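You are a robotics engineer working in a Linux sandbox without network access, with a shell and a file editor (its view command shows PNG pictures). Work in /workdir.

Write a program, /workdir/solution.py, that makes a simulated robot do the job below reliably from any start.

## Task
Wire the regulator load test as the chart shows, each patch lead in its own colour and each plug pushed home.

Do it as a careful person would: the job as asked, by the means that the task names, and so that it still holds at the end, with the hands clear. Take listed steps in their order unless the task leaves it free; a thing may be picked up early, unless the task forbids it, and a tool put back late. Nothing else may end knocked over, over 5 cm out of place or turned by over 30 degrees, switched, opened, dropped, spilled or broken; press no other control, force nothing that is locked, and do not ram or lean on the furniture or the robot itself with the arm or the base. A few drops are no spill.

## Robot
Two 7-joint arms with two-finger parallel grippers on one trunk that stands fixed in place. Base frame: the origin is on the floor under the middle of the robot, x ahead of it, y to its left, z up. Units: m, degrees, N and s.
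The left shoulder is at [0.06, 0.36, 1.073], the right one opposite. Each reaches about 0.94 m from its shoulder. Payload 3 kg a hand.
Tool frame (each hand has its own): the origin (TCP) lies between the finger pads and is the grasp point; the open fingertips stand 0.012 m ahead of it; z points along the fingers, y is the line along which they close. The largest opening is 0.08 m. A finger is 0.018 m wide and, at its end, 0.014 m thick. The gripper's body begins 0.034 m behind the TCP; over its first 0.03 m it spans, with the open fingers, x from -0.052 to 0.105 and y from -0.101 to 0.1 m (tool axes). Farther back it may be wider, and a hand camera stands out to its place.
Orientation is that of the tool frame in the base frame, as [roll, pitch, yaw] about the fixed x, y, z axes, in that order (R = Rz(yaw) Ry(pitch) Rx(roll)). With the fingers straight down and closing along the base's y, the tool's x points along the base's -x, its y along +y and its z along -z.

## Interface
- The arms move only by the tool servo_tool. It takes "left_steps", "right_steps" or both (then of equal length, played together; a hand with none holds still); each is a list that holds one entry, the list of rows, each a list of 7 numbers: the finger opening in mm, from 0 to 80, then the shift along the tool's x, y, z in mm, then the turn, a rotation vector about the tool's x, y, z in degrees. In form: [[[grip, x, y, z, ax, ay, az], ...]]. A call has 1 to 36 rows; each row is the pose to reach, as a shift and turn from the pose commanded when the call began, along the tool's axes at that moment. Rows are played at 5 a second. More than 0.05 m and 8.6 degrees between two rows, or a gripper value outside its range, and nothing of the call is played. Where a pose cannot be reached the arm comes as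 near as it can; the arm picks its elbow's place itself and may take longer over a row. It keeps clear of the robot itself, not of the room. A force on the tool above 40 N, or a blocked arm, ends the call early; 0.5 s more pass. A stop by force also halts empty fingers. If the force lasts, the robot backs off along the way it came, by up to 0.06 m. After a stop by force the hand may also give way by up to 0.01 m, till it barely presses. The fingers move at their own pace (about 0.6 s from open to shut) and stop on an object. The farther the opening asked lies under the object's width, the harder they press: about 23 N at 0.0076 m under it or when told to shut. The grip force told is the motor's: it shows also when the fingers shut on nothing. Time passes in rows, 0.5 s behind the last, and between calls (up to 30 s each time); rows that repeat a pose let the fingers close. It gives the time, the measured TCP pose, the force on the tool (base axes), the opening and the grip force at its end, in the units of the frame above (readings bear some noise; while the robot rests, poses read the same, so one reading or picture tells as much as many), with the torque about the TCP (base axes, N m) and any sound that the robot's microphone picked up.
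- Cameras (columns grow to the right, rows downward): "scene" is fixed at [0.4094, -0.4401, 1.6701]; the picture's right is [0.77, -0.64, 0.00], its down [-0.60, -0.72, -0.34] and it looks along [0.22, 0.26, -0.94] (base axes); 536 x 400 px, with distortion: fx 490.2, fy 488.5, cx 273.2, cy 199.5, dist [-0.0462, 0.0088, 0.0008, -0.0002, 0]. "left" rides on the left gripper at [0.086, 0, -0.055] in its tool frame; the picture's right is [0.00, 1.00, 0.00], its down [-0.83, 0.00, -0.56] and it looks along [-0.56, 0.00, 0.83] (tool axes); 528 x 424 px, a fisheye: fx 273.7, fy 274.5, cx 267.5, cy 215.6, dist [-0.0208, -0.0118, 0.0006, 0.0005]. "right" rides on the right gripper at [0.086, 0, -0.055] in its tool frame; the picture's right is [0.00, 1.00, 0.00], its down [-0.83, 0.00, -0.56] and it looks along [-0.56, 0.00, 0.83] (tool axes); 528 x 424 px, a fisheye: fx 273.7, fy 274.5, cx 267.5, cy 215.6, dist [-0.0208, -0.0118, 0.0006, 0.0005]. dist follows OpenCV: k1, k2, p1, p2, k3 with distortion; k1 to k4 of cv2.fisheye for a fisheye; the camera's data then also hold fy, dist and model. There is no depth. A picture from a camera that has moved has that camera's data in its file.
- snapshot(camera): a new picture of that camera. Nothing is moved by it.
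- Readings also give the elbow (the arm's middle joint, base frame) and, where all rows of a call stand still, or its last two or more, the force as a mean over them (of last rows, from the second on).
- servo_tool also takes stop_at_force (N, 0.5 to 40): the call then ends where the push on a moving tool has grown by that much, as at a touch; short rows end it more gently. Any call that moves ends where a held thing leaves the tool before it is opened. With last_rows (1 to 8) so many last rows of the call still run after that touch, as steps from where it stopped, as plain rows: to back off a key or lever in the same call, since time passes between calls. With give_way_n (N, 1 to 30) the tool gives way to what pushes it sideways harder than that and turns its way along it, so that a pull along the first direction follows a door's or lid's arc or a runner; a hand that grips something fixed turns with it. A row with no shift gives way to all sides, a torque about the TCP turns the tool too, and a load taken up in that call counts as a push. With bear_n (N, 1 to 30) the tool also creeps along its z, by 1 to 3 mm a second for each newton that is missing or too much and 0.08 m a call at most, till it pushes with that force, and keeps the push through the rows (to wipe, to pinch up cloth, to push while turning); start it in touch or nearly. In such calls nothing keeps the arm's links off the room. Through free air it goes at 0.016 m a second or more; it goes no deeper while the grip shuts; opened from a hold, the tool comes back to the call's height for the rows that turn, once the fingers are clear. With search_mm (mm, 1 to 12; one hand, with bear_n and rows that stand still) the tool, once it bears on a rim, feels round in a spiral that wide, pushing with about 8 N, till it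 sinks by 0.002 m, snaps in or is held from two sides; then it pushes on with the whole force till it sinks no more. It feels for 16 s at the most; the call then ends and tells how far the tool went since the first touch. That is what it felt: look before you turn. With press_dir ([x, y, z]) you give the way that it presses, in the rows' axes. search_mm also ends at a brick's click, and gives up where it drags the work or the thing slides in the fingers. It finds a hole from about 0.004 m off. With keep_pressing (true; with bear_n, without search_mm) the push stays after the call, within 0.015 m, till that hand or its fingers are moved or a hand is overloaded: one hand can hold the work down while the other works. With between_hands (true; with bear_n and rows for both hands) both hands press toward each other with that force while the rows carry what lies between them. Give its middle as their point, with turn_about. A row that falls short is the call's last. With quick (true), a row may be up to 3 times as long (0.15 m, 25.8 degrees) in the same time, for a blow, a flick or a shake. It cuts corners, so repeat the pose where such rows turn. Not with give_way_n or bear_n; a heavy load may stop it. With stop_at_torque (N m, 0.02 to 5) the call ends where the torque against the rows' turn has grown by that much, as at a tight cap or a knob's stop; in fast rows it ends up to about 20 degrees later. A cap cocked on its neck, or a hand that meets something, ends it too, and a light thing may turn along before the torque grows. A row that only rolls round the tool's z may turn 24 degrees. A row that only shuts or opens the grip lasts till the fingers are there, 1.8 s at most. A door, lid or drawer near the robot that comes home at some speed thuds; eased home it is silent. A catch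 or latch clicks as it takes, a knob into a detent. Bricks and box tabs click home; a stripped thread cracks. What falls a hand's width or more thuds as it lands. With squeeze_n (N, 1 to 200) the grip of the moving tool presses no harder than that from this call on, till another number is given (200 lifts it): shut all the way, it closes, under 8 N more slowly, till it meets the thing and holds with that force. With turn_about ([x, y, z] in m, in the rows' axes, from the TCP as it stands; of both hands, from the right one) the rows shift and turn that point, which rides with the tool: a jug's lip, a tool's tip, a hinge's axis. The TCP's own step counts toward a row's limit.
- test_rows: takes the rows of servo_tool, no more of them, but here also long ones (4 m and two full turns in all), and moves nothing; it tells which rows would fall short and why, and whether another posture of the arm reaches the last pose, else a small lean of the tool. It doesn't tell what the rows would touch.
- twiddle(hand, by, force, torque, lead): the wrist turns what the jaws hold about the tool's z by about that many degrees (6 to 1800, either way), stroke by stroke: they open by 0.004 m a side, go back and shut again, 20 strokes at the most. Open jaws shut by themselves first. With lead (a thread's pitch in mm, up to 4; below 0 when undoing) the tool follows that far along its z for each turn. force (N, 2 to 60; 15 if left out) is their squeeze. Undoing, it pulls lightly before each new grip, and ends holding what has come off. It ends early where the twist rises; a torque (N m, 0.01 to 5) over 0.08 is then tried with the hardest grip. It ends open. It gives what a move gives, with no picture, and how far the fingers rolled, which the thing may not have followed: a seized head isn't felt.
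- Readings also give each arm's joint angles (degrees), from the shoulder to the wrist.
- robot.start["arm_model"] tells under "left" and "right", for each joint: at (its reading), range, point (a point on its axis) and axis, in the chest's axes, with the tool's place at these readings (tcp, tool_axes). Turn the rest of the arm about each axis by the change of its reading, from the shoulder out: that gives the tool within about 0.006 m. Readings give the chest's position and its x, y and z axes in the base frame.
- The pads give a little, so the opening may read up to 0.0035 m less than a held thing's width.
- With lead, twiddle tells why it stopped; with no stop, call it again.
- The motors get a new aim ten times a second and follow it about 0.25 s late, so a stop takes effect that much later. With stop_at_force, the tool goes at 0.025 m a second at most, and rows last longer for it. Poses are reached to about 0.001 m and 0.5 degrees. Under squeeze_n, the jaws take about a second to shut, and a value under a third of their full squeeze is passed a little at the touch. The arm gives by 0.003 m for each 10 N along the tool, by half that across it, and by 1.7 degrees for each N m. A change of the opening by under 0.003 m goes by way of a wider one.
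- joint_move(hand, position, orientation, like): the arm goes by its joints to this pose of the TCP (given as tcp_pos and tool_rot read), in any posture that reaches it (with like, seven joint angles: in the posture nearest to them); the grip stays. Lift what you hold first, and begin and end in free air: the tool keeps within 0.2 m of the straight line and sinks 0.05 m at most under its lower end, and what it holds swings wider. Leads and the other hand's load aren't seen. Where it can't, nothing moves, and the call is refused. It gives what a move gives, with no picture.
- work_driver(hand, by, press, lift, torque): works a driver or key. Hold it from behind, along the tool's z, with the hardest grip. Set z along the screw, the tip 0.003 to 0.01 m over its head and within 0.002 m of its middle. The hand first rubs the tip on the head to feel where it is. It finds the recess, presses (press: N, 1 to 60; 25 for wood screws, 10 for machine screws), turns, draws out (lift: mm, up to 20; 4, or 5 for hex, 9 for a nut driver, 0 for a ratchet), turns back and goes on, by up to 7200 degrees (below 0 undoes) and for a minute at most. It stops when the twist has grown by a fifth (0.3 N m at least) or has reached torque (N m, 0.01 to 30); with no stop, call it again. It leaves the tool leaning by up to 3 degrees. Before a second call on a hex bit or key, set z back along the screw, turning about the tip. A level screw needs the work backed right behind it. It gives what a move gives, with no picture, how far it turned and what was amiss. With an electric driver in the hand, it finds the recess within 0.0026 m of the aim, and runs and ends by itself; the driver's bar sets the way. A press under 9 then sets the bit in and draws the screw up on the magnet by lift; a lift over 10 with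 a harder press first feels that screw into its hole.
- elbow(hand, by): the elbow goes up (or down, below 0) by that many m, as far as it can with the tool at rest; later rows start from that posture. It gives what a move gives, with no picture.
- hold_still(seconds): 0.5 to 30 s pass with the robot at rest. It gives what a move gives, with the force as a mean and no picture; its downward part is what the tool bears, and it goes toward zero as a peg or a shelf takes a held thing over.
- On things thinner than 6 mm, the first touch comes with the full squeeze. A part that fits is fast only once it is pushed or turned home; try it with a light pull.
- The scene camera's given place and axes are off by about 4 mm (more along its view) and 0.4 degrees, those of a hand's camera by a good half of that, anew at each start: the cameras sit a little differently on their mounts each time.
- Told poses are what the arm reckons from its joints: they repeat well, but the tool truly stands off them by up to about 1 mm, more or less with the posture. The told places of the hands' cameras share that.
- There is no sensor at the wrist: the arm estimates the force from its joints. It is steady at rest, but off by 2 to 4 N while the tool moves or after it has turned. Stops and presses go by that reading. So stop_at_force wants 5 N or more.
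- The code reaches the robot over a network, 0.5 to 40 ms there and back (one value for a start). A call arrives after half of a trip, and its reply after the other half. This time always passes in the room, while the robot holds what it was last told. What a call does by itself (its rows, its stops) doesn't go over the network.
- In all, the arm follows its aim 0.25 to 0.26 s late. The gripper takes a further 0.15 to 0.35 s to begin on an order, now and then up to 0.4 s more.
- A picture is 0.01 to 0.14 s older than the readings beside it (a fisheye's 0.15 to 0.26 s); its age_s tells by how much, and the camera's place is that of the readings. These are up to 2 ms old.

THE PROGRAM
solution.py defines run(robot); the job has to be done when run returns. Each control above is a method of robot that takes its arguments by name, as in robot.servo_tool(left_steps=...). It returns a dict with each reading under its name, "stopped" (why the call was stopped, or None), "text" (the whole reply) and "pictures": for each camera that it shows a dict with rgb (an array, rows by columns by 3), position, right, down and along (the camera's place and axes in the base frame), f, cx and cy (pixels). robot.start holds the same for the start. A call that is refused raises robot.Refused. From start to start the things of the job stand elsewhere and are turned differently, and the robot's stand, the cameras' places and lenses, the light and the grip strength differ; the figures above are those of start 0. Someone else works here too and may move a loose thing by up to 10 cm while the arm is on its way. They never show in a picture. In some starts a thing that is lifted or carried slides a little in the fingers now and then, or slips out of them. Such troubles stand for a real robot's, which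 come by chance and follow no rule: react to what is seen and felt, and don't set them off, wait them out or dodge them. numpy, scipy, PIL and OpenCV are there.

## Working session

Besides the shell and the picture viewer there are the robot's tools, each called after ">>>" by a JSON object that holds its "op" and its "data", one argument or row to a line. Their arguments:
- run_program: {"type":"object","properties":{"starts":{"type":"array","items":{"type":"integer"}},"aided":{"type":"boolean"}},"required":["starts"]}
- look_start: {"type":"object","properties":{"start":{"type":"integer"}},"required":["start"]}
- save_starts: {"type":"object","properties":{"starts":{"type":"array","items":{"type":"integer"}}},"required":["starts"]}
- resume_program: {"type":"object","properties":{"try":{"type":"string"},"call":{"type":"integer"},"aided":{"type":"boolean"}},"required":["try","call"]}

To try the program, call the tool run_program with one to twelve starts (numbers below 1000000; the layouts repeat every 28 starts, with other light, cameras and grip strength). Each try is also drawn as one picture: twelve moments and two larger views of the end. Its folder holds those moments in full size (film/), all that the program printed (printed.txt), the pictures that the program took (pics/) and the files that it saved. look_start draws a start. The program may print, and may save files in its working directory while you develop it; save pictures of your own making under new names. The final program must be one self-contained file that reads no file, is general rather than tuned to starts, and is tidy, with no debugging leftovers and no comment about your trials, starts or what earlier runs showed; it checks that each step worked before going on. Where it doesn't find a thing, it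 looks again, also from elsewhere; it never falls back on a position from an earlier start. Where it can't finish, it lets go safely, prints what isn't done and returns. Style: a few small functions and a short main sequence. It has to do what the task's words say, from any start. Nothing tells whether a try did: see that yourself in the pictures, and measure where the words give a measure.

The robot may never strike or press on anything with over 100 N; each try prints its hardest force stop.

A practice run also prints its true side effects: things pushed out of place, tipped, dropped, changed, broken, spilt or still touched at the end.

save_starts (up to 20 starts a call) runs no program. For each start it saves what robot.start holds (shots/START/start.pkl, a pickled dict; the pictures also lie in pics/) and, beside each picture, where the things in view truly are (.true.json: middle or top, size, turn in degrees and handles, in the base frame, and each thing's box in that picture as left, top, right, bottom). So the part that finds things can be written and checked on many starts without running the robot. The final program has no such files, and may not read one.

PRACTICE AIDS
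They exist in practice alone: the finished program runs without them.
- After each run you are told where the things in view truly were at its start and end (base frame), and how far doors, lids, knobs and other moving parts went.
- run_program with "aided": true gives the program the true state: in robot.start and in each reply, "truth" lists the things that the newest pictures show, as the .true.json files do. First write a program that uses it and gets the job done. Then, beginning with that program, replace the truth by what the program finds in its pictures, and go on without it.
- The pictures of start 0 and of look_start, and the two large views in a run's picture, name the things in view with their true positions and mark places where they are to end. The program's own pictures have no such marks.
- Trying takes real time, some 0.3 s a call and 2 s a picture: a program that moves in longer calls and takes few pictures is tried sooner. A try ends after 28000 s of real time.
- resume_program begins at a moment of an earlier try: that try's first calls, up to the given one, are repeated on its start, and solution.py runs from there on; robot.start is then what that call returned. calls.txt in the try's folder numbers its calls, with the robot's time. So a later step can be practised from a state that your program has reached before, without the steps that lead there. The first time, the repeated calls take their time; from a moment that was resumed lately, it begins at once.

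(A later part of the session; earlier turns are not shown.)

View /workdir/v/a.png

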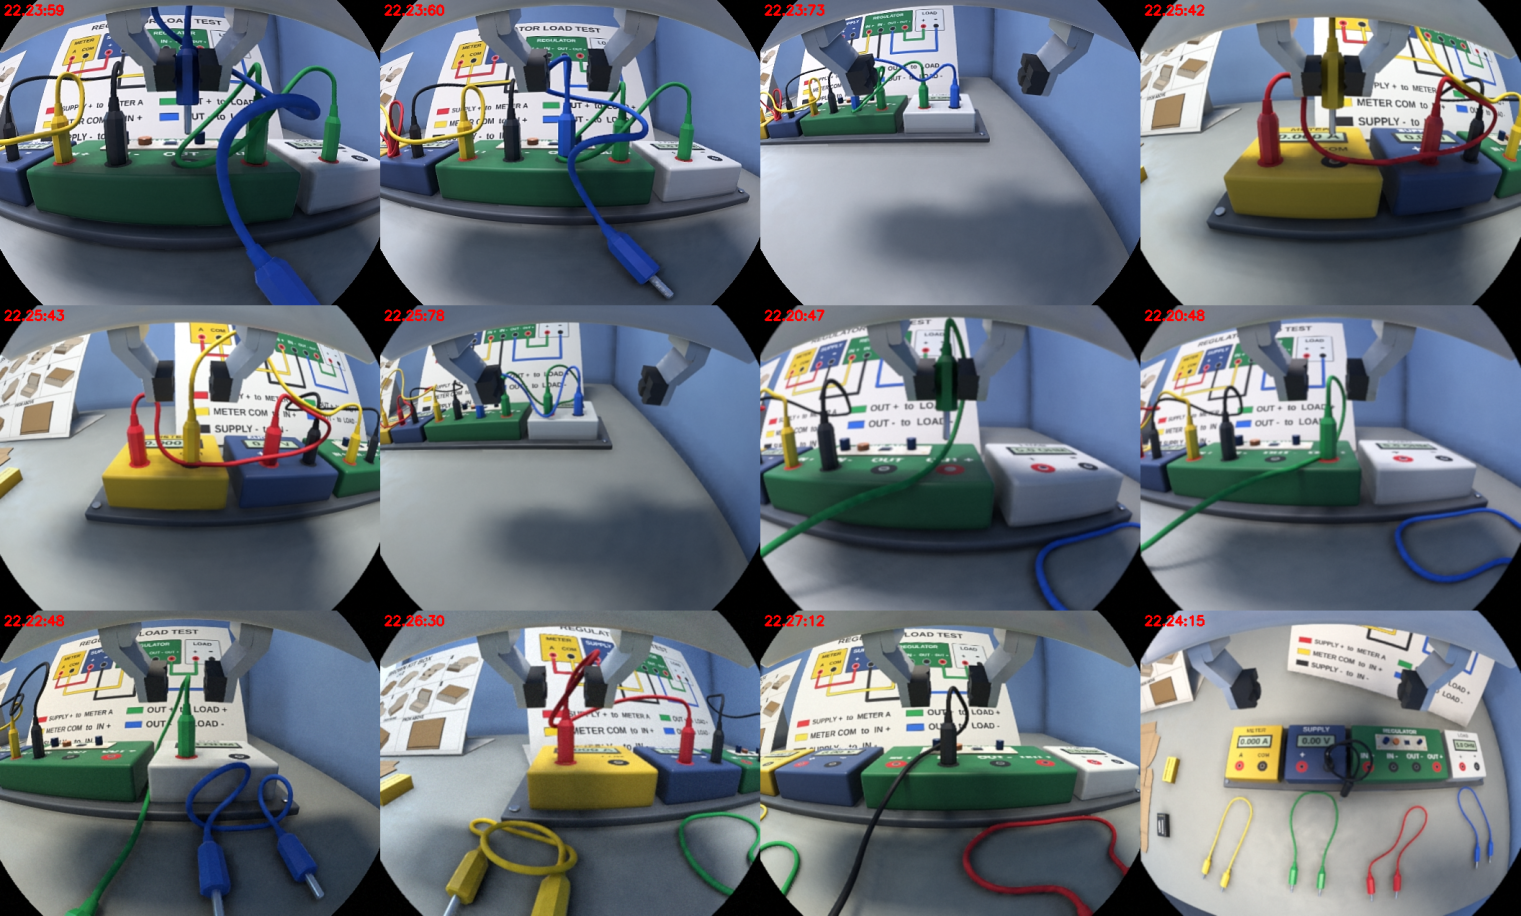

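```bash
cd /workdir && wc -l main.py && sed -n 1,420p main.py
```

```text
1202 main.py
"""Wires the regulator load test with the right hand and its camera.

Each plug is found in two pictures and taken with the hand leaning over its lead, so that a quarter
turn stands it upright over its socket. A plug that can't be taken so is first laid where it can.
"""
from collections import Counter, namedtuple
from contextlib import suppress
from functools import cache, partial
from itertools import product

import cv2
import numpy as np
from scipy.optimize import least_squares
from scipy.spatial.transform import Rotation

# The chart: each lead's left and right socket, in the order of wiring.
CHART = {"black": ("SUPPLY -", "IN -"), "red": ("METER A", "SUPPLY +"), "yellow": ("METER COM", "IN +"),
         "green": ("OUT +", "LOAD +"), "blue": ("OUT -", "LOAD -")}
# Each socket's place to the left of the row's middle.
SOCKETS = {"METER A": 0.21, "METER COM": 0.17, "SUPPLY +": 0.108, "SUPPLY -": 0.068, "IN +": 0.009,
           "IN -": -0.031, "OUT -": -0.071, "OUT +": -0.111, "LOAD +": -0.17, "LOAD -": -0.21}
RED_SOCKETS = ("METER A", "SUPPLY +", "IN +", "OUT +", "LOAD +")
TABLE, PANEL = 0.75, 0.788                           # heights of the table and of the sockets
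FRONT_EDGE, RIGHT_EDGE, WALL = -0.29, -0.35, -0.37   # from the row's middle
PIN, MIDDLE, LENGTH = 0.016, 0.029, 0.054            # along a plug, from its tip
RADIUS, LEAD = 0.006, 0.28                           # a plug's radius, a lead's length
LEAN = 40                                            # between fingers and pin, for plugging in
PINCH = np.array([-0.004, 0, 0.008])                 # where the fingertips hold a plug, in the tool frame
SHOULDER = np.array([0.06, -0.36, 1.073])
UP = np.array([0.0, 0.0, 1.0])
CELL = 0.002                                         # of the maps of the bench

Plug = namedtuple("Plug", "tip axis")                # the axis points from the lead to the pin's tip
Grasp = namedtuple("Grasp", "cost pos rot gap")
rng = np.random.default_rng(0)


# ---------------------------------------------------------------- geometry

def unit(v):
    return v / np.maximum(np.linalg.norm(v, axis=-1, keepdims=True), 1e-9)


def turn(axes, degrees):
    return Rotation.from_euler(axes, degrees, degrees=True).as_matrix()


def attitude(yaw, tilt):
    """Tool axes; with no yaw, a tilt above zero points the fingers back toward the robot."""
    return turn("yz", [180 + tilt, yaw])


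def direction(yaw, pitch):
    """A plug's axis; with no yaw, the pin points toward the robot, and down by the pitch."""
    yaw, pitch = np.broadcast_arrays(np.radians(yaw), np.radians(pitch))
    return -np.stack([np.cos(yaw) * np.cos(pitch), np.sin(yaw) * np.cos(pitch), np.sin(pitch)], -1)


def yaw_pitch(axis):
    return np.degrees([np.arctan2(-axis[1], -axis[0]), np.arctan2(-axis[2], np.hypot(*axis[:2]))])


def wrap(degrees):
    return (degrees + 180) % 360 - 180


def middle(plug):
    return plug.tip - MIDDLE * plug.axis


def lean(held):
    """The angle from the fingers to the pin of a plug that is given in the tool frame."""
    return np.degrees(np.arctan2(held.axis[..., 0], held.axis[..., 2]))


def lattice(xs, ys, zs):
    return np.stack(np.meshgrid(xs, ys, zs, indexing="ij"), -1)


def finger_drop(rot):
    """How far the fingertips' lowest edge is under the TCP."""
    return 0.009 * abs(rot[2, 0]) - 0.012 * rot[2, 2]


@cache
def hand_points(gap):
    """Points on the fingers, palm, wrist, camera and rear box, in the tool frame."""
    across = np.arange(-102, 103, 12)
    parts = [lattice([-20, 0, 20], across, -36), lattice([-26, 26], across, [-52, -68]),
             lattice([-33, 33], across, [-84, -100]),
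             lattice([-46, 46], [-30, -10, 10, 30], [-102, -118, -134]),
             lattice([-50, 0, 50], [-50, 0, 50], [-160, -210, -270]),
             lattice([-50, -39, -28], [-14, -7, 0, 7, 14], [-46, -52, -60, -74, -88]),
             lattice([80, 97], [-13, 0, 13], -48), lattice(112, [-13, 0, 13], -68)]
    for side in (-1, 1):
        parts.append(lattice(np.linspace(-9, 9, 7), side * (gap / 2 + np.linspace(0, 14, 6)), [12, 8, 3]))
        parts.append(lattice([-10, 10], side * (gap / 2 + 26), -22))
    return np.concatenate([part.reshape(-1, 3) for part in parts]) / 1000


def parts_in_view(gap):
    """The corners of convex pieces of the palm and fingers, in the tool frame."""
    parts = [lattice([-40, 19], [y, y + 10], [-36, -60]) for y in range(-100, 100, 10)]
    for side in (-1, 1):
        for corners in ([(0, 10), (12, 10), (0, -9), (14, -9)], [(4, -9), (14, -9), (8, -36), (27, -36), (27, -26)]):
            parts.append(np.array([(x, side * (gap / 2 + y), z) for x in (-9, 9) for y, z in corners]))
    return [part / 1000 for part in parts]


def in_reach(pos, rot):
    """Whether the wrist of these poses is within the arm's length of the shoulder."""
    shoulder = (SHOULDER - pos) @ rot + [0, 0, 0.207]
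    return np.hypot(np.hypot(shoulder[..., 0], shoulder[..., 1]) - 0.088, shoulder[..., 2]) < 0.70


# ---------------------------------------------------------------- pictures

class View:
    """A picture with its camera, the latter corrected by the shift and turn in `mount`."""

    def __init__(self, picture, mount=np.zeros(6)):
        self.picture = picture
        self.remount(mount)
        rows, cols = np.indices(picture["rgb"].shape[:2])
        self.hidden = np.uint8(np.hypot(cols - picture["cx"], rows - picture["cy"]) > 0.99 * picture["f"])
        self.light = np.log(cv2.GaussianBlur(picture["rgb"].astype(np.float32), (0, 0), 0.6) + 8)
        value = self.light.max(2)
        tint = (value - self.light.min(2)) + (value < np.median(value))
        grey = np.median(self.light[tint <= max(0.25, np.percentile(tint, 5))], 0)
        r, g, b = cv2.split(self.light - grey)
        hues = {"red": (r - np.maximum(g, b) - 0.15) / 0.55, "yellow": (np.minimum(r, g) - b - 0.13) / 0.35,
                "green": (g - np.maximum(r, b) - 0.05) / 0.28, "blue": (b - np.maximum(r, g) - 0.18) / 0.32}
        self.colour = {name: np.clip(hue, 0, 1.3) for name, hue in hues.items()}
        hueless = np.clip(2.2 - 2 * sum(self.colour.values()), 0, 1)
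        self.colour["black"] = np.maximum(grey.max() - value, 0) / 0.55 * hueless

    def remount(self, mount):
        axes = np.column_stack([self.picture[name] for name in ("right", "down", "along")])
        self.pos = self.picture["position"] + axes @ mount[:3]
        self.rot = axes @ Rotation.from_rotvec(mount[3:]).as_matrix()

    def project(self, points):
        """Columns and rows of points of the base frame."""
        lens, k = self.picture, [float(c) for c in self.picture["dist"]]
        x, y, z = np.moveaxis(((points - self.pos) @ self.rot).astype(np.float32), -1, 0)
        off = np.hypot(x, y) + 1e-9
        r = np.arctan2(off, z)
        if lens["model"] != "fisheye":
            r = np.tan(np.minimum(r, 1.0))
        scale = r * (1 + r * r * (k[0] + r * r * k[1])) / off
        if lens["model"] == "fisheye":
            scale += (r * r * r) ** 2 * r * (k[2] + r * r * k[3]) / off
        return lens["cx"] + lens["f"] * scale * x, lens["cy"] + lens["fy"] * scale * y

    def sample(self, layer, points):
        """A layer's values at a 2-D array of points; NaN where they are unseen."""
        u, v = np.float32(self.project(points))
        values = cv2.remap(layer, u, v, cv2.INTER_LINEAR, borderMode=cv2.BORDER_REPLICATE)
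        values[cv2.remap(self.hidden, u, v, cv2.INTER_NEAREST, borderValue=1) > 0] = np.nan
        return values

    def hide(self, corners):
        """Marks what lies behind a convex part of the hand as unseen."""
        pixels = np.column_stack(self.project(corners.reshape(-1, 3))).astype(np.int32)
        cv2.fillConvexPoly(self.hidden, cv2.convexHull(pixels), 1)


def disc(metres):
    size = int(metres / CELL) | 1
    return cv2.getStructuringElement(cv2.MORPH_ELLIPSE, (size, size))


def patches(view, colour, plane):
    """How much things narrower than 3 cm stand out in this colour on a plane; NaN where unseen."""
    flat = view.sample(view.colour[colour], plane)
    ground = cv2.morphologyEx(np.nan_to_num(flat, nan=9), cv2.MORPH_CLOSE, disc(0.008))
    flat -= cv2.morphologyEx(ground, cv2.MORPH_OPEN, disc(0.03))
    return flat / np.clip(cv2.dilate(np.nan_to_num(flat), disc(0.008)), 0.8, 1.5)


# Half a plug's outline, in mm: back from the tip, sideways, toward its rim, and the outward normal
# (sideways, forward).
BODY = np.array([[s, 6.2, 0, 1, 0] for s in (18, 21, 25, 30, 35, 40)]
                + [[16, 3.2, 4.5, 0, 1], [16, 4.4, 3.4, 0, 1], [44, 4.7, 0, 0.8, -0.6],
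                   [48, 2.9, 0, 1, 0], [52, 2.5, 0, 1, 0], [57, 1.9, 0, 1, 0]])
WHOLE = np.vstack([BODY, [[s, 2, 0, 1, 0] for s in (2, 5, 8, 11)], [0, 0.6, 1, 0, 1]])
SEATED = np.array([[s, 6, 0, 1, 0] for s in (20, 30, 39)] + [[48, 2.9, 0, 1, 0]]
                  + [[42.5 + k, 5.7 - 0.7 * k, 0, 0.85, -0.5] for k in range(4)])


def outline(view, plugs, shape):
    """Points of the outlines that the plugs have in a view, and their normals."""
    back, side, rim, out, ahead = np.vstack([shape, shape * [1, -1, 1, -1, 1]]).T[..., None]
    tip, axis = plugs.tip[:, None], plugs.axis[:, None]
    sight = unit(tip - PIN * axis - view.pos)
    across = unit(np.cross(axis, sight))
    depth = np.cross(across, axis) * -np.sign(np.sum(axis * sight, -1, keepdims=True))
    return (tip + (side * across + rim * depth - back * axis) / 1000,
            out * across + ahead * np.cross(sight, across))


def likeness(view, colour, plugs):
    """From 0 to 1: how well the plugs fill a patch of their colour that ends at a bare pin."""
    points, normals = outline(view, plugs, BODY)
    spine = plugs.tip[:, None] - np.array([[3], [8], [23], [29], [35], [41]]) / 1000 * plugs.axis[:, None]
    inner, outer, spine = (view.sample(view.colour[colour], p)
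                           for p in (points - 0.002 * normals, points + 0.0025 * normals, spine))
    bare = spine[:, 2:].min(1) - spine[:, :2].mean(1)
    full = np.clip(spine[:, 2:].max(1) - np.fmin.reduce(outer, 1), 0.8, None)[:, None] * 0.8
    edges = np.clip(np.nan_to_num((inner - outer) / full, nan=0.5), -0.3, 1).reshape(-1, 2, len(BODY))
    return 0.5 * edges.mean((1, 2)) + 0.25 * edges.min(1).mean(1) + 0.25 * np.clip(bare / full[:, 0], 0, 1)


def sharpness(view, colour, plugs, shape=WHOLE):
    """How closely the plugs' outlines follow edges of the picture."""
    pixel = np.linalg.norm(plugs.tip[0] - view.pos) / view.picture["f"]
    points, normals = outline(view, plugs, shape)
    layers = np.dstack([view.light, view.colour[colour]])
    step = view.sample(layers, points - pixel * normals) - view.sample(layers, points + pixel * normals)
    edge = np.linalg.norm(step[..., :3], axis=-1)
    coloured = np.tile(shape[:, 0] >= 1000 * PIN, 2)
    edge = np.where(coloured, 0.5 * edge + np.maximum(step[..., 3], 0), edge)
    return np.nan_to_num(edge / (edge + 0.6), nan=0.45).mean(1)


def match(view, colour, plugs):
    return (likeness(view, colour, plugs) + sharpness(view, colour, plugs)) / 2


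def over_views(measure, views, colour, plugs):
    """The mean of a measure over the views that show each plug."""
    values = np.array([measure(view, colour, plugs) for view in views])
    return np.nansum(values, 0) / (np.isfinite(values).sum(0) + 0.05)


def climb(score, best, spread, rounds=9, count=300):
    """The parameters that score best, by a narrowing random search."""
    centre, cov = best, np.diag(np.square(spread))
    for _ in range(rounds):
        trials = np.vstack([best, rng.multivariate_normal(centre, cov, count, method="cholesky")])
        elite = trials[np.argsort(-score(trials))[:count // 10]]
        best, centre, cov = elite[0], elite.mean(0), 0.15 * cov + np.cov(elite.T)
    return best


def lying(params):
    """Plugs from rows of the body's middle, yaw and pitch."""
    axis = direction(params[..., 3], params[..., 4])
    return Plug(params[..., :3] + MIDDLE * axis, axis)


def lowest(plugs):
    """The heights of the plugs' lowest points."""
    back, radius = np.array([[0, 0.017, 0.042, LENGTH], [0.002, RADIUS, RADIUS, 0.0025]])
    rise = plugs.axis[..., 2:]
    return (plugs.tip[..., 2:] - back * rise - radius * np.sqrt(1 - np.minimum(rise ** 2, 1))).min(-1)


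def plausible(views, colour, params):
    """The likeness of plugs, a little less for those that don't rest on the table."""
    plugs = lying(params)
    height = lowest(plugs) - TABLE
    return (over_views(likeness, views, colour, plugs) - 40 * np.maximum(-height - 0.001, 0)
            - 0.05 * np.tanh(np.abs(height) / 0.01) - 0.0005 * np.abs(params[:, 4]))


def fit_plug(views, colour, guess):
    """The best fit to the views near a guess: its score (0 unless two views show it) and the plug."""
    def exact(params):
        return over_views(sharpness, views, colour, lying(params)) + 0.5 * plausible(views, colour, params)

    best = np.r_[middle(guess), yaw_pitch(guess.axis)]
    best = climb(lambda params: plausible(views, colour, params), best, [0.003] * 3 + [10, 8], 5)
    best = climb(exact, best, [0.001] * 3 + [3, 5])
    scores = np.ravel([match(view, colour, lying(best[None])) for view in views])
    return np.nanmean(scores) if np.isfinite(scores).sum() > 1 else 0, lying(best)


def blobs(view, colour, plane):
    """Points of a plane behind which the view shows something of a plug's colour and width."""
    bulk = cv2.GaussianBlur(np.clip(np.nan_to_num(patches(view, colour, plane)) * 2 - 0.4, 0, 1), (0, 0), 2)
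    while bulk.max() > 0.52:
        row, col = np.unravel_index(bulk.argmax(), bulk.shape)
        cv2.circle(bulk, (int(col), int(row)), 6, 0, -1)
        yield plane[row, col]


def find_plugs(views, colour, bench, anywhere=False):
    """The loose plugs of a colour, likeliest first; on the rig only if `anywhere`."""
    ways = np.array(list(product(range(0, 360, 15), (0, 20, 45, 70))))
    guesses = []
    for view in views:
        for spot in blobs(view, colour, bench.plane):
            ray = (view.pos - spot) / (view.pos - spot)[2]
            places = spot + np.arange(0.002, 0.1 if anywhere else 0.025, 0.005)[:, None] * ray
            places = places[(places[:, 2] > bench.lookup(bench.solid, places)) & bench.within(places, anywhere)]
            if len(places):
                params = np.array([np.r_[place, 0, 0] for place in places])[:, None] + np.pad(ways, [(0, 0), (3, 0)])
                params = params.reshape(-1, 5)
                scores = plausible(views, colour, params)
                guesses.append((scores.max(), lying(params[scores.argmax()])))
    found = []
    for score, guess in sorted(guesses, key=lambda item: -item[0])[:16]:
        if score > 0.25 and all(np.linalg.norm(middle(guess) - middle(p)) > 0.008 or guess.axis @ p.axis < 0.8 for _, p in found):
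            found.append(fit_plug(views, colour, guess))
    plugs = []
    for score, plug in sorted(found, key=lambda item: -item[0]):
        print("  cand", colour, round(score, 2), middle(plug).round(4), yaw_pitch(plug.axis).round(1))  # DEV
        known = plugs + bench.seated() + bench.passed_over[colour]
        if score > 0.56 and all(np.linalg.norm(middle(plug) - middle(p)) > 0.0105 for p in known):
            plugs.append(plug)
    return plugs[:len(bench.vacant(colour))]


def fit_held(view, colour, hand):
    """The score and place of the plug in the fingers: slid along its axis, or clearly turned."""
    held = hand.held

    def shifted(params):
        angle = np.radians(lean(held) + params[..., 2])
        axis = np.stack([np.sin(angle), 0 * angle, np.cos(angle)], -1)
        shift = params[..., :1] * held.axis + params[..., 1:2] * np.cross(held.axis, [0, 1, 0])
        return Plug(held.tip + 0.032 * (axis - held.axis) + shift + params[..., 3:] * [0, 1, 0], axis)

    def score(params, scale):
        tip, axis = shifted(params)
        return (over_views(sharpness, [view], colour, Plug(hand.pos + tip @ hand.rot.T, axis @ hand.rot.T))
                - 0.004 * np.sum((params / scale) ** 2, 1))

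    fits = []
    doubt = 0.07 if abs(lean(held) - LEAN) < 6 else 0.01
    for scale, handicap in (([0.004, 0.0001, 0.2, 0.0015], 0), ([0.004, 0.0015, 25, 0.0015], doubt)):
        best = climb(partial(score, scale=scale), np.zeros(4), scale, 10, 1000)
        fits.append((score(best[None], scale)[0] - handicap, best))
    print("  held fit", [(round(float(f[0]), 3), (f[1] * [1000, 1000, 1, 1000]).round(1).tolist()) for f in fits])  # DEV
    quality, best = max(fits, key=lambda fit: fit[0])
    return quality, shifted(best)


def seating(views, colour, socket):
    """How far a plug of that colour stands out of the socket; None if the views show none in it."""
    out = np.arange(-0.002, 0.012, 0.0002)
    tips = socket + lattice(0.0, np.arange(-6, 7) * 0.0005, out - PIN).reshape(-1, 3)
    plugs = Plug(tips, np.tile(-UP, (len(tips), 1)))
    views = sorted(views, key=lambda view: np.linalg.norm(view.pos - socket))[:2]
    scores = np.mean([sharpness(view, colour, plugs, SEATED).reshape(-1, len(out)).max(0) for view in views], 0)
    print("  seating", colour, round(scores.max(), 2), "-", round(out[scores.argmax()] * 1000, 1))  # DEV
    return out[scores.argmax()] if scores.max() > 0.45 else None


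# ---------------------------------------------------------------- the bench

class Bench:
    """The rig's place, what is plugged in, and maps of heights round it (x back, y left)."""

    CORNER = np.array([-0.40, -0.52])

    def __init__(self, x, y, yaw):
        self.origin, self.yaw, self.rot = np.array([x, y, 0.0]), yaw, turn("z", yaw)
        self.plugged, self.tried, self.passed_over = set(), [], {colour: [] for colour in CHART}
        self.last_seen, self.tolerance = dict.fromkeys(CHART, self.origin), dict.fromkeys(SOCKETS, 0.002)
        cells = lattice(np.arange(self.CORNER[0], 0.3, CELL), np.arange(self.CORNER[1], 0.6, CELL), TABLE + 0.004)
        self.plane = self.world(cells[:, :, 0])
        self.x, self.y = cells[:, :, 0, 0], cells[:, :, 0, 1]
        self.solid = np.full(self.x.shape, TABLE)
        for front, back, half, top in ((-0.033, 0.083, 0.25, TABLE + 0.008), (-0.02, 0.07, 0.236, PANEL)):
            self.solid[(self.x > front) & (self.x < back) & (np.abs(self.y) < half)] = top
        self.clutter = {colour: np.zeros(self.x.shape) for colour in CHART}

    def world(self, points):
        return np.asarray(points) @ self.rot.T + self.origin

    def local(self, points):
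        return (points - self.origin) @ self.rot

    def socket(self, name):
        return self.world([0, SOCKETS[name], PANEL])

    def vacant(self, colour):
        return [name for name in CHART[colour] if name not in self.plugged]

    def seated(self):
        return [Plug(self.socket(name) - PIN * UP, -UP) for name in self.plugged]

    def within(self, points, rig):
        """Whether points are over the part of the table where plugs can be, with or without the rig."""
        x, y, _ = self.local(points).T
        back = 0.085 if rig else np.where(np.abs(y) > 0.28, 0.05, -0.025)
        return (FRONT_EDGE - 0.01 < x) & (x < back) & (RIGHT_EDGE - 0.01 < y) & (y < 0.36)

    def lookup(self, heights, points):
        cell = np.rint((self.local(points)[..., :2] - self.CORNER) / CELL).astype(int)
        cell = np.clip(cell, 0, np.array(heights.shape) - 1)
        return heights[cell[..., 0], cell[..., 1]]

    def obstacles(self):
        """Heights that the hand has to stay over: rig, seated plugs, chart and wall, with margins."""
        heights = self.solid + np.where(self.solid > TABLE, 0.003, -0.001)
        heights[(np.abs(self.x - 0.042) < 0.015) & (np.abs(self.y + 0.05) < 0.047)] = PANEL + 0.02
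        for name in self.plugged:
            heights[np.hypot(self.x, self.y - SOCKETS[name]) < 0.007] = PANEL + 0.044
        heights = np.where(self.x > 0.08, PANEL + 2 * (self.x - 0.08), heights)
        heights[self.y < WALL + 0.004] = 2
        return cv2.dilate(heights, disc(0.008))

    def may_catch(self, sweep):
        """Whether a hand on this way could hook a lead that is plugged in at both ends and draw it taut."""
        spans = [sum(np.linalg.norm(sweep - self.socket(name) - 0.04 * UP, axis=-1) for name in ends)
                 for ends in CHART.values() if self.plugged.issuperset(ends)]
        return any(np.any((least < LEAD) & (span > np.maximum(least + 0.015, 0.18)))
                   for span, least in zip(spans, map(np.minimum.accumulate, spans)))

    def headroom(self, pos, height):
        """That height for the hand, or over the rig one that clears the seated plugs."""
        return 0.88 if self.local(pos)[0] > -0.015 else height

    def near_wall(self, sweep):
        """By how much the hand is too near the wall for a quick move, at each stage of its way."""
        return np.maximum(WALL + 0.025 - self.local(sweep)[..., 1].min(-1), 0)
```

```bash
cd /workdir && sed -n 420,820p main.py
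```

```text
    def note_clutter(self, views):
        """Maps the plugs and leads on the table, as far as the views show it."""
        for colour, heights in self.clutter.items():
            least = np.fmin.reduce([patches(view, colour, self.plane) for view in views])
            mask = ((least > 0.5) & (self.solid == TABLE)).astype(np.uint8)
            thick = cv2.morphologyEx(mask, cv2.MORPH_OPEN, disc(0.009))
            seen = np.isfinite(least)
            heights[seen] = (mask * (TABLE + 0.004) + thick * 0.008)[seen]

    def clear_strip(self, colour, name):
        """The y beside that socket, if possible toward the lead's other one, where the fewest other leads lie."""
        others = sum(heights > 0 for lead, heights in self.clutter.items() if lead != colour)
        lying_at = self.y[(others > 0) & (np.abs(self.x + 0.13) < 0.08)]
        between = np.mean([SOCKETS[end] for end in CHART[colour]])
        strips = SOCKETS[name] + np.outer([-1, 1], np.arange(0.05, 0.11, 0.01)).ravel()
        return min(strips[np.abs(strips) < 0.21],
                   key=lambda y: np.exp(-((lying_at - y) / 0.03) ** 2).sum() + 500 * abs(y - between))

    def clutter_round(self, colour, plug):
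        """The clutter without that plug and the start of its lead."""
        offset = (self.plane - plug.tip)[..., :2]
        back = np.clip(-offset @ unit(plug.axis[:2]), 0, LENGTH)[..., None]
        away = np.linalg.norm(offset + back * unit(plug.axis[:2]), axis=-1)
        return np.max([heights * (away > (0.011 if name in (colour, "black") else 0))
                       for name, heights in self.clutter.items()], 0)


def rig_pattern(yaw, cell):
    """The red, yellow, green and blue of the rig's top, seen from above."""
    points = lattice(np.arange(-34, 35) * cell, np.arange(-85, 86) * cell, 0.0)[:, :, 0] @ turn("z", yaw)
    x, y = points[..., 0], points[..., 1]
    rings = sum(np.hypot(x, y - SOCKETS[name]) < 0.008 for name in RED_SOCKETS)
    boxes = [(np.abs(x - 0.025) < 0.045) & (np.abs(y - mid) < half)
             for mid, half in ((0.19, 0.045), (-0.05, 0.08), (0.09, 0.045))]
    pattern = np.dstack([10 * rings] + boxes).astype(np.float32)
    return pattern - pattern.mean((0, 1))


def spot_rig(views, cell=0.003):
    """The bench, to a few mm, from the colours of the instruments."""
    plane = lattice(np.arange(0.4, 1.05, cell), np.arange(-0.8, 0.4, cell), PANEL)[:, :, 0]
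    seen = sum(np.nan_to_num(view.sample(np.dstack([view.colour[name] for name in ("red", "yellow", "green", "blue")]), plane))
               for view in views)
    matches = {yaw: cv2.matchTemplate(seen, rig_pattern(yaw, cell), cv2.TM_CCORR) for yaw in range(-12, 13)}
    yaw = max(matches, key=lambda key: matches[key].max())
    row, col = np.unravel_index(matches[yaw].argmax(), matches[yaw].shape)
    return Bench(*plane[row + 34, col + 85, :2], yaw)


def spot_ring(view, near):
    """The pixel at the middle of the red socket near that point, or None."""
    steps = np.arange(-100, 101) * 0.00025
    plane = lattice(steps, steps, 0.0)[:, :, 0]
    radius = np.linalg.norm(plane[56:-56, 56:-56], axis=-1)
    ring = cv2.GaussianBlur(((radius > 0.0033) & (radius < 0.0082)).astype(np.float32), (0, 0), 2)
    red = view.sample(view.colour["red"], near + plane)
    if np.isnan(red).any() or red.max() < 0.3:
        return None
    fits = cv2.matchTemplate(red, ring - ring.mean(), cv2.TM_CCORR)
    row, col = np.unravel_index(fits.argmax(), fits.shape)
    if np.corrcoef(red[row:row + 89, col:col + 89].ravel(), ring.ravel())[0, 1] > 0.85:
        return np.array(view.project(near + plane[row + 44, col + 44]))
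    return None


def calibrate(views, rough):
    """The bench and the camera's mount that fit the red sockets in all views, or None."""
    marks = [(view, name, spot_ring(view, rough.socket(name))) for view in views for name in RED_SOCKETS]
    marks = [mark for mark in marks if mark[2] is not None]
    if len(marks) < 10:
        return None

    def misfit(p):
        for view in views:
            view.remount(p[4:] / 1000)
        origin, rot = rough.origin + p[:3] / 1000, turn("z", rough.yaw + p[3] / 5)
        errors = [view.project(origin + rot @ [0, SOCKETS[name], PANEL]) - pixel for view, name, pixel in marks]
        return np.r_[np.ravel(errors) / 0.6, p[2] / 0.4, p[4:7] / 1.5, p[7:] / 4]

    fit = least_squares(lambda p: misfit(p - 100), np.full(10, 100.0), loss="soft_l1", diff_step=1e-3)
    p = fit.x - 100
    print("calib", len(marks), p.round(1).tolist(), np.sqrt(np.mean(fit.fun ** 2)).round(2), rough.origin[:2] + p[:2] / 1000)  # DEV
    x, y = rough.origin[:2] + p[:2] / 1000
    return Bench(x, y, rough.yaw + p[3] / 5), p[4:] / 1000


# ---------------------------------------------------------------- the hand

class Blocked(Exception):
    """The hand didn't get to where it was sent."""


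class Arm:
    """The arm's kinematics, for choosing postures that keep it off the wall on its right."""

    REST = np.array([20, 30, 0, 120, -8, 30, 0])
    PULL = np.array([0, 0, 0.01, 0, 0.015, 0, 0.001])

    def __init__(self, model, chest):
        self.at, self.range, self.axes = (np.array(model[name]) for name in ("at", "range", "axis"))
        self.points, self.tcp = np.add(model["point"], chest), np.add(model["tcp"], chest)
        self.tool, self.wall = np.transpose(model["tool_axes"]), -np.inf

    def chain(self, angles):
        """The tool's pose and the joints' places."""
        rot, shift, joints = np.eye(3), np.zeros(3), []
        turns = Rotation.from_rotvec(unit(self.axes) * (angles - self.at)[:, None], degrees=True)
        for point, step in zip(self.points, turns.as_matrix()):
            joints.append(shift + rot @ point)
            rot = rot @ step
            shift = joints[-1] - rot @ point
        return shift + rot @ self.tcp, rot @ self.tool, np.array(joints)

    def posture(self, pos, rot, like=REST):
        """The joint angles for a pose, by default with the elbow up and the wrist unflipped, or None."""
        def misfit(angles):
            tcp, axes, joints = self.chain(angles)
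            near_wall = np.maximum(self.wall + np.array([0.17, 0.125]) - joints[[3, 5], 1], 0)
            return np.r_[1000 * (tcp - pos), 200 * (axes - rot).ravel(), 30 * near_wall,
                         self.PULL * (angles - like)]

        limits = (self.range + [1, -1]).T
        fit = least_squares(misfit, np.clip(like, *limits), bounds=limits, max_nfev=40)
        return fit.x if np.abs(fit.fun).max() < 1 else None


class Hand:
    """One arm: its latest readings, straight moves and its camera."""

    def __init__(self, robot, side):
        self.robot, self.side, self.grip, self.mount, self.heard = robot, side, 80, np.zeros(6), ""
        self.arm = Arm(robot.start["arm_model"][side], robot.start["chest position"])
        self.shortfall, self.tare, self.held = np.zeros(3), np.zeros(3), None
        self.read(robot.start)

    def read(self, reply):
        self.pos = np.array(reply[self.side + "_tcp_pos"])
        self.rot = turn("xyz", reply[self.side + "_tool_rot"])
        self.gap, self.angles = reply[self.side + "_finger_gap"], np.array(reply[self.side + "_joint angles"])
        self.force = np.array(reply[self.side + "_contact_force"])
        self.heard += " " + str(reply.get("heard", ""))
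        return reply["stopped"]

    def row(self, pos, rot):
        """The shift (mm) and turn (degrees) from here to a pose."""
        return np.r_[(pos - self.pos) @ self.rot * 1000, Rotation.from_matrix(self.rot.T @ rot).as_rotvec(degrees=True)]

    def steps(self, rows):
        return {self.side + "_steps": [[[float(self.grip), *map(float, row)] for row in rows]]}

    def play(self, rows, **options):
        return self.read(self.robot.servo_tool(**self.steps(rows), **options))

    def move(self, pos, rot=None, grip=None, step=40, **options):
        """Goes straight to a pose by `step` mm a row; tells why it stopped early, if it did."""
        self.grip = self.grip if grip is None else grip
        rows = self.row(self.pos - self.shortfall, self.rot), self.row(pos - self.shortfall, self.rot if rot is None else rot)
        span = rows[1] - rows[0]
        count = min(int(max(np.linalg.norm(span[:3]) / step, np.linalg.norm(span[3:]) / np.clip(step, 4, 8))) + 1, 36)
        stopped = self.play(np.linspace(*rows, count + 1)[1:], **options)
        held_back = not stopped and np.linalg.norm(pos - self.pos) > 0.002
        self.shortfall = (pos - self.pos) * held_back    # the next rows count from the aim, not from the tool
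        return stopped

    def nudge(self, shift):
        """Shifts the arm's aim by some mm, keeping the push that it has built up."""
        aim = self.pos + self.shortfall + shift / 1000
        stopped = self.play([np.r_[shift @ self.rot, 0, 0, 0]])
        self.shortfall = (aim - self.pos) * (not stopped)

    def feel(self, pos, rot=None):
        """Goes slowly to a pose and stops at a light push or pull; tells whether it got there."""
        return not self.move(pos, rot, step=4.5, stop_at_force=10)

    def travel(self, pos, rot):
        """Goes to a pose by the joints, in legs short enough to keep near the straight line."""
        goal = self.arm.posture(pos, rot)
        if goal is None:
            raise Blocked
        bulge = np.linalg.norm(self.arm.chain((self.angles + goal) / 2)[0] - (self.pos + pos) / 2)
        legs = np.linspace(np.r_[self.pos, self.angles], np.r_[pos, goal], int(np.sqrt(bulge / 0.01)) + 2)
        for leg, axes in [(leg, self.arm.chain(leg[3:])[1]) for leg in legs[1:-1]] + [(legs[-1], rot)]:
            angles = Rotation.from_matrix(axes).as_euler("xyz", degrees=True)
            try:
                stopped = self.read(self.robot.joint_move(hand=self.side, position=leg[:3].tolist(),
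                                                          orientation=angles.tolist(), like=leg[3:].tolist()))
                self.shortfall = np.zeros(3)
            except self.robot.Refused:
                stopped = not self.feel(leg[:3], axes)
            if stopped:
                raise Blocked

    def raise_elbow(self):
        """Brings the elbow back up if it has swung aside, lest it go on to the wall."""
        goal = self.arm.posture(self.pos, self.rot)
        if goal is not None and np.linalg.norm(self.arm.chain(goal)[2][3] - self.arm.chain(self.angles)[2][3]) > 0.04:
            self.travel(self.pos, self.rot)

    def stages(self, pos, rot, count):
        """So many poses on the straight way from here to a pose."""
        rows = np.linspace(0, self.row(pos, rot), count)
        return list(zip(self.pos + rows[:, :3] @ self.rot.T / 1000,
                        self.rot @ Rotation.from_rotvec(rows[:, 3:], degrees=True).as_matrix()))

    def sweep(self, pos, rot):
        """Points that the hand passes on its way to a pose."""
        return np.array([at + hand_points(40) @ axes.T for at, axes in self.stages(pos, rot, 9)])

    def set_grip(self, grip):
        if grip != self.grip:
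            self.grip = grip
            self.play(np.zeros((2, 6)))

    def let_go(self):
        self.held = None
        self.set_grip(20)

    def squeeze(self, force):
        self.play(np.zeros((3, 6)), squeeze_n=force)

    def press(self, force, search):
        """Bears down, feeling round for a hole."""
        self.play(np.zeros((2, 6)), bear_n=force, search_mm=search, press_dir=(-UP @ self.rot).tolist())

    def reaches(self, pos, rot):
        return self.arm.posture(pos, rot) is not None

    def rise(self, height):
        if self.pos[2] < height - 0.005:
            self.feel(np.r_[self.pos[:2], height])

    def holds(self):
        return 0.009 < self.gap < 0.0135

    def depth(self):
        """How far the held plug's tip is under the sockets' rims."""
        return PANEL - (self.pos + self.rot @ self.held.tip)[2]

    def look(self, masked=True):
        """A view, once the arm has come to rest."""
        self.read(self.robot.hold_still(seconds=0.6))
        view = View(self.robot.snapshot(camera=self.side)["pictures"][self.side], self.mount)
        for part in parts_in_view(self.gap * 1000) if masked else []:
            view.hide(self.pos + part @ self.rot.T)
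        return view


def go_straight(hand, bench, pos, rot):
    """Goes to a pose by the joints in free air, by feel near the wall and where a lead may catch."""
    for goal in (pos, np.r_[pos[:2], max(pos[2], hand.pos[2])]):
        sweep = hand.sweep(goal, rot)
        if not (bench.may_catch(sweep) or bench.near_wall(sweep).max() > 0.005) and hand.reaches(goal, rot):
            hand.travel(goal, rot)
            if goal is pos:
                return
    if not hand.reaches(pos, rot):
        raise Blocked
    for stage in hand.stages(pos, rot, int(np.linalg.norm(hand.row(pos, rot)[3:]) / 17) + 2)[1:]:
        if not hand.feel(*stage):
            raise Blocked
        hand.raise_elbow()


def go(hand, bench, pos, rot):
    """Goes to a pose, stepping away from the wall for a turn that would swing the hand into it."""
    lack, left = bench.near_wall(hand.sweep(pos, rot)), bench.rot[:, 1]
    if lack.max() > max(lack[0], lack[-1]) + 0.002:
        go_straight(hand, bench, hand.pos + lack[:6].max() * left, hand.rot)
        go_straight(hand, bench, pos + lack[3:].max() * left, rot)
    go_straight(hand, bench, pos, rot)


def station(hand, bench, x, y, z, tilt, yaw=0):
    """This pose of the bench's frame, or the nearest toward the middle that the arm reaches."""
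    pos, rot = bench.world([x, max(y, WALL + 0.135), z]), attitude(bench.yaw + yaw, tilt)
    nearer = np.linspace(pos, [0.5, bench.origin[1], z], 25)
    return next((p for p in nearer if in_reach(p, rot) and hand.reaches(p, rot)), pos), rot


def get_clear(hand, bench):
    """Draws the hand out from among the leads; one that catches is tipped off on another way out."""
    hand.rise(bench.headroom(hand.pos, 0.84))
    y = bench.local(hand.pos)[1]
    if not bench.may_catch(hand.sweep(*station(hand, bench, -0.14, y, 0.92, -10))):
        return
    low, high = [(-0.08, y, 0.83, 10), (-0.16, y, 0.83, 30)], [(-0.04, y, 0.86, -30), (-0.04, y, 0.93, -30)]
    for way in ([], low, high, [(-0.06, y + 0.05, 0.85, 0, 40)], [(-0.06, y - 0.05, 0.85, 0, -40)]):
        try:
            for pose in way + [(-0.14, y, 0.92, -10)]:
                start = hand.pos
                go(hand, bench, *station(hand, bench, *pose))
            return
        except Blocked:
            print("  CAUGHT", np.round(pose, 2).tolist())  # DEV
            hand.look()  # DEV
            hand.move(hand.pos + np.clip(start - hand.pos, -0.01, 0.01), step=4)
    hand.let_go()
    if hand.move(*station(hand, bench, -0.14, y, 0.95, 0), step=4, stop_at_force=25):
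        raise Blocked


def look_from(hand, bench, x, y, z, tilt=5, yaw=0):
    """A view with the open hand at this pose of the bench's frame."""
    go(hand, bench, *station(hand, bench, x, y, z, tilt, yaw))
    hand.set_grip(80)
    return hand.look()


def survey(robot, hand):
    """Finds the rig and calibrates the hand's camera on it; gives the bench, or None."""
    views = [View(picture) for picture in robot.start["pictures"].values()]
    for y in (-0.2, -0.4, 0.0):
        rough = spot_rig(views)
        hand.arm.wall = rough.origin[1] + WALL
        views = [look_from(hand, rough, -0.15, side, 0.95) for side in (-0.2, 0, 0.2)]
        rough = spot_rig(views)
        views += [look_from(hand, rough, *pose) for pose in (
            (-0.05, 0.13, 0.89, -35), (-0.06, 0.06, 0.89, 0, -35), (-0.06, -0.1, 0.89, 0, 35), (-0.05, -0.1, 0.89, -35))]
        fit = calibrate(views, rough)
        if fit:
            bench, hand.mount = fit
            hand.arm.wall = bench.origin[1] + WALL
            bench.note_clutter(views[:3])
            for colour in CHART:
                for plug in find_plugs(views[:3], colour, bench)[:1]:
                    bench.last_seen[colour] = middle(plug)
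            return bench
        hand.travel(np.array([0.55, y, 1.08]), attitude(0, 0))
        views = [hand.look(), View(robot.snapshot(camera="scene")["pictures"]["scene"])]
    return None


def seek(hand, bench, colour):
    """Yields sightings of a lead's loose plugs: near its last place first, then all over the bench."""
    first = np.clip(bench.local(bench.last_seen[colour])[1], -0.18, 0.25)
    for x, y, z in ((-0.13, first, 0.94), (-0.15, -0.17, 0.97), (-0.15, 0.2, 0.97), (-0.2, 0, 0.97)):
        sides = sorted((y - 0.06, y + 0.06), key=lambda side: abs(side - bench.local(hand.pos)[1]))
        views = [look_from(hand, bench, x, side, z) for side in sides]
        bench.note_clutter(views)
        yield find_plugs(views, colour, bench)
        views.append(look_from(hand, bench, -0.02, y, 0.99, 15))
        yield find_plugs(views, colour, bench, anywhere=True)
    bench.passed_over[colour].clear()


# ---------------------------------------------------------------- taking a plug

def in_tool(plug, pos, rot):
    """A plug in the tool frame, once the fingers have shut on it at this pose."""
    axis = unit(plug.axis @ rot * [1, 0, 1])
    return Plug((middle(plug) - pos) @ rot * [1, 0, 1] + MIDDLE * axis, axis)


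def hold(angle, ahead, out):
    """A plug in the tool frame at this lean, its middle ahead of the TCP and out toward the fingertips."""
    axis = turn("y", angle)[:, 2]
    return Plug((MIDDLE + ahead) * axis + out * np.sign(angle) * np.cross(axis, [0, 1, 0]), axis)


def grasp_place(plug, rot, ahead=0.0, deeper=0.0):
    """The TCP's place for taking a plug with the very fingertips, so that the hand can lean over it."""
    angle = lean(Plug(None, plug.axis @ rot))
    held = hold(angle, ahead + np.interp(abs(angle), (LEAN, 140), (0.005, -0.007)),
                np.interp(abs(angle), (LEAN, 70, 90, 110), (0.0086, 0.0115, 0.0105, 0.0115)) - deeper)
    pos = middle(plug) - rot @ middle(held)
    pos[..., 2] = np.maximum(pos[..., 2], TABLE + finger_drop(rot))
    return pos


def crowding(bench, clutter, points):
    """How deep, in mm summed over the points, the hand reaches into plugs and leads."""
    return 1000 * np.maximum(bench.lookup(clutter, points) - points[..., 2], 0).sum(-1)


def grasps(bench, colour, plug):
    """The ways to take a plug that keep the hand off the rig, best first."""
    obstacles, clutter, free = bench.obstacles(), bench.clutter_round(colour, plug), []
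    for yaw, tilt in product(wrap(yaw_pitch(plug.axis)[0] + np.arange(0, 360, 15)), range(-40, 91 - LEAN, 10)):
        rot = attitude(yaw, tilt)
        angle, skew = lean(Plug(None, plug.axis @ rot)), np.arcsin(min(abs(plug.axis @ rot[:, 1]), 1))
        if not (-110 < yaw < 170 and LEAN - 8 < abs(angle) < 125 and skew < 1.06):
            continue
        cost = 3 * skew + abs(abs(angle) - LEAN) / 50 + 3 * (angle < 0) + skew * abs(abs(angle) - 90) / 15
        for ahead, play in product((0, -0.005, 0.005), (10, 6)):
            pos, gap = grasp_place(plug, rot, ahead, 0.005 * min(skew, 0.5)), 12 / np.cos(skew) + 18 * np.tan(skew) + play
            points = pos + np.vstack([hand_points(round(gap)), hand_points(14)]) @ rot.T
            if in_reach(pos, rot) and np.all(points[:, 2] > bench.lookup(obstacles, points)):
                free.append(Grasp(cost + 150 * abs(ahead) + (10 - play) / 20 + crowding(bench, clutter, points) / 15,
                                  pos, rot, gap))
    return sorted(free, key=lambda grasp: grasp.cost)


def alike(grasp, other):
    return np.linalg.norm(grasp.pos - other.pos) < 0.015 and np.trace(grasp.rot.T @ other.rot) > 2.85


def best_grasp(hand, bench, colour, plug, planned=None):
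    """The best grasp in reach, favouring the planned one and shunning those that were tried in vain."""
    def cost(grasp):
        return grasp.cost + sum((-0.7 if other is planned else 1) * alike(grasp, other) for other in bench.tried)
```

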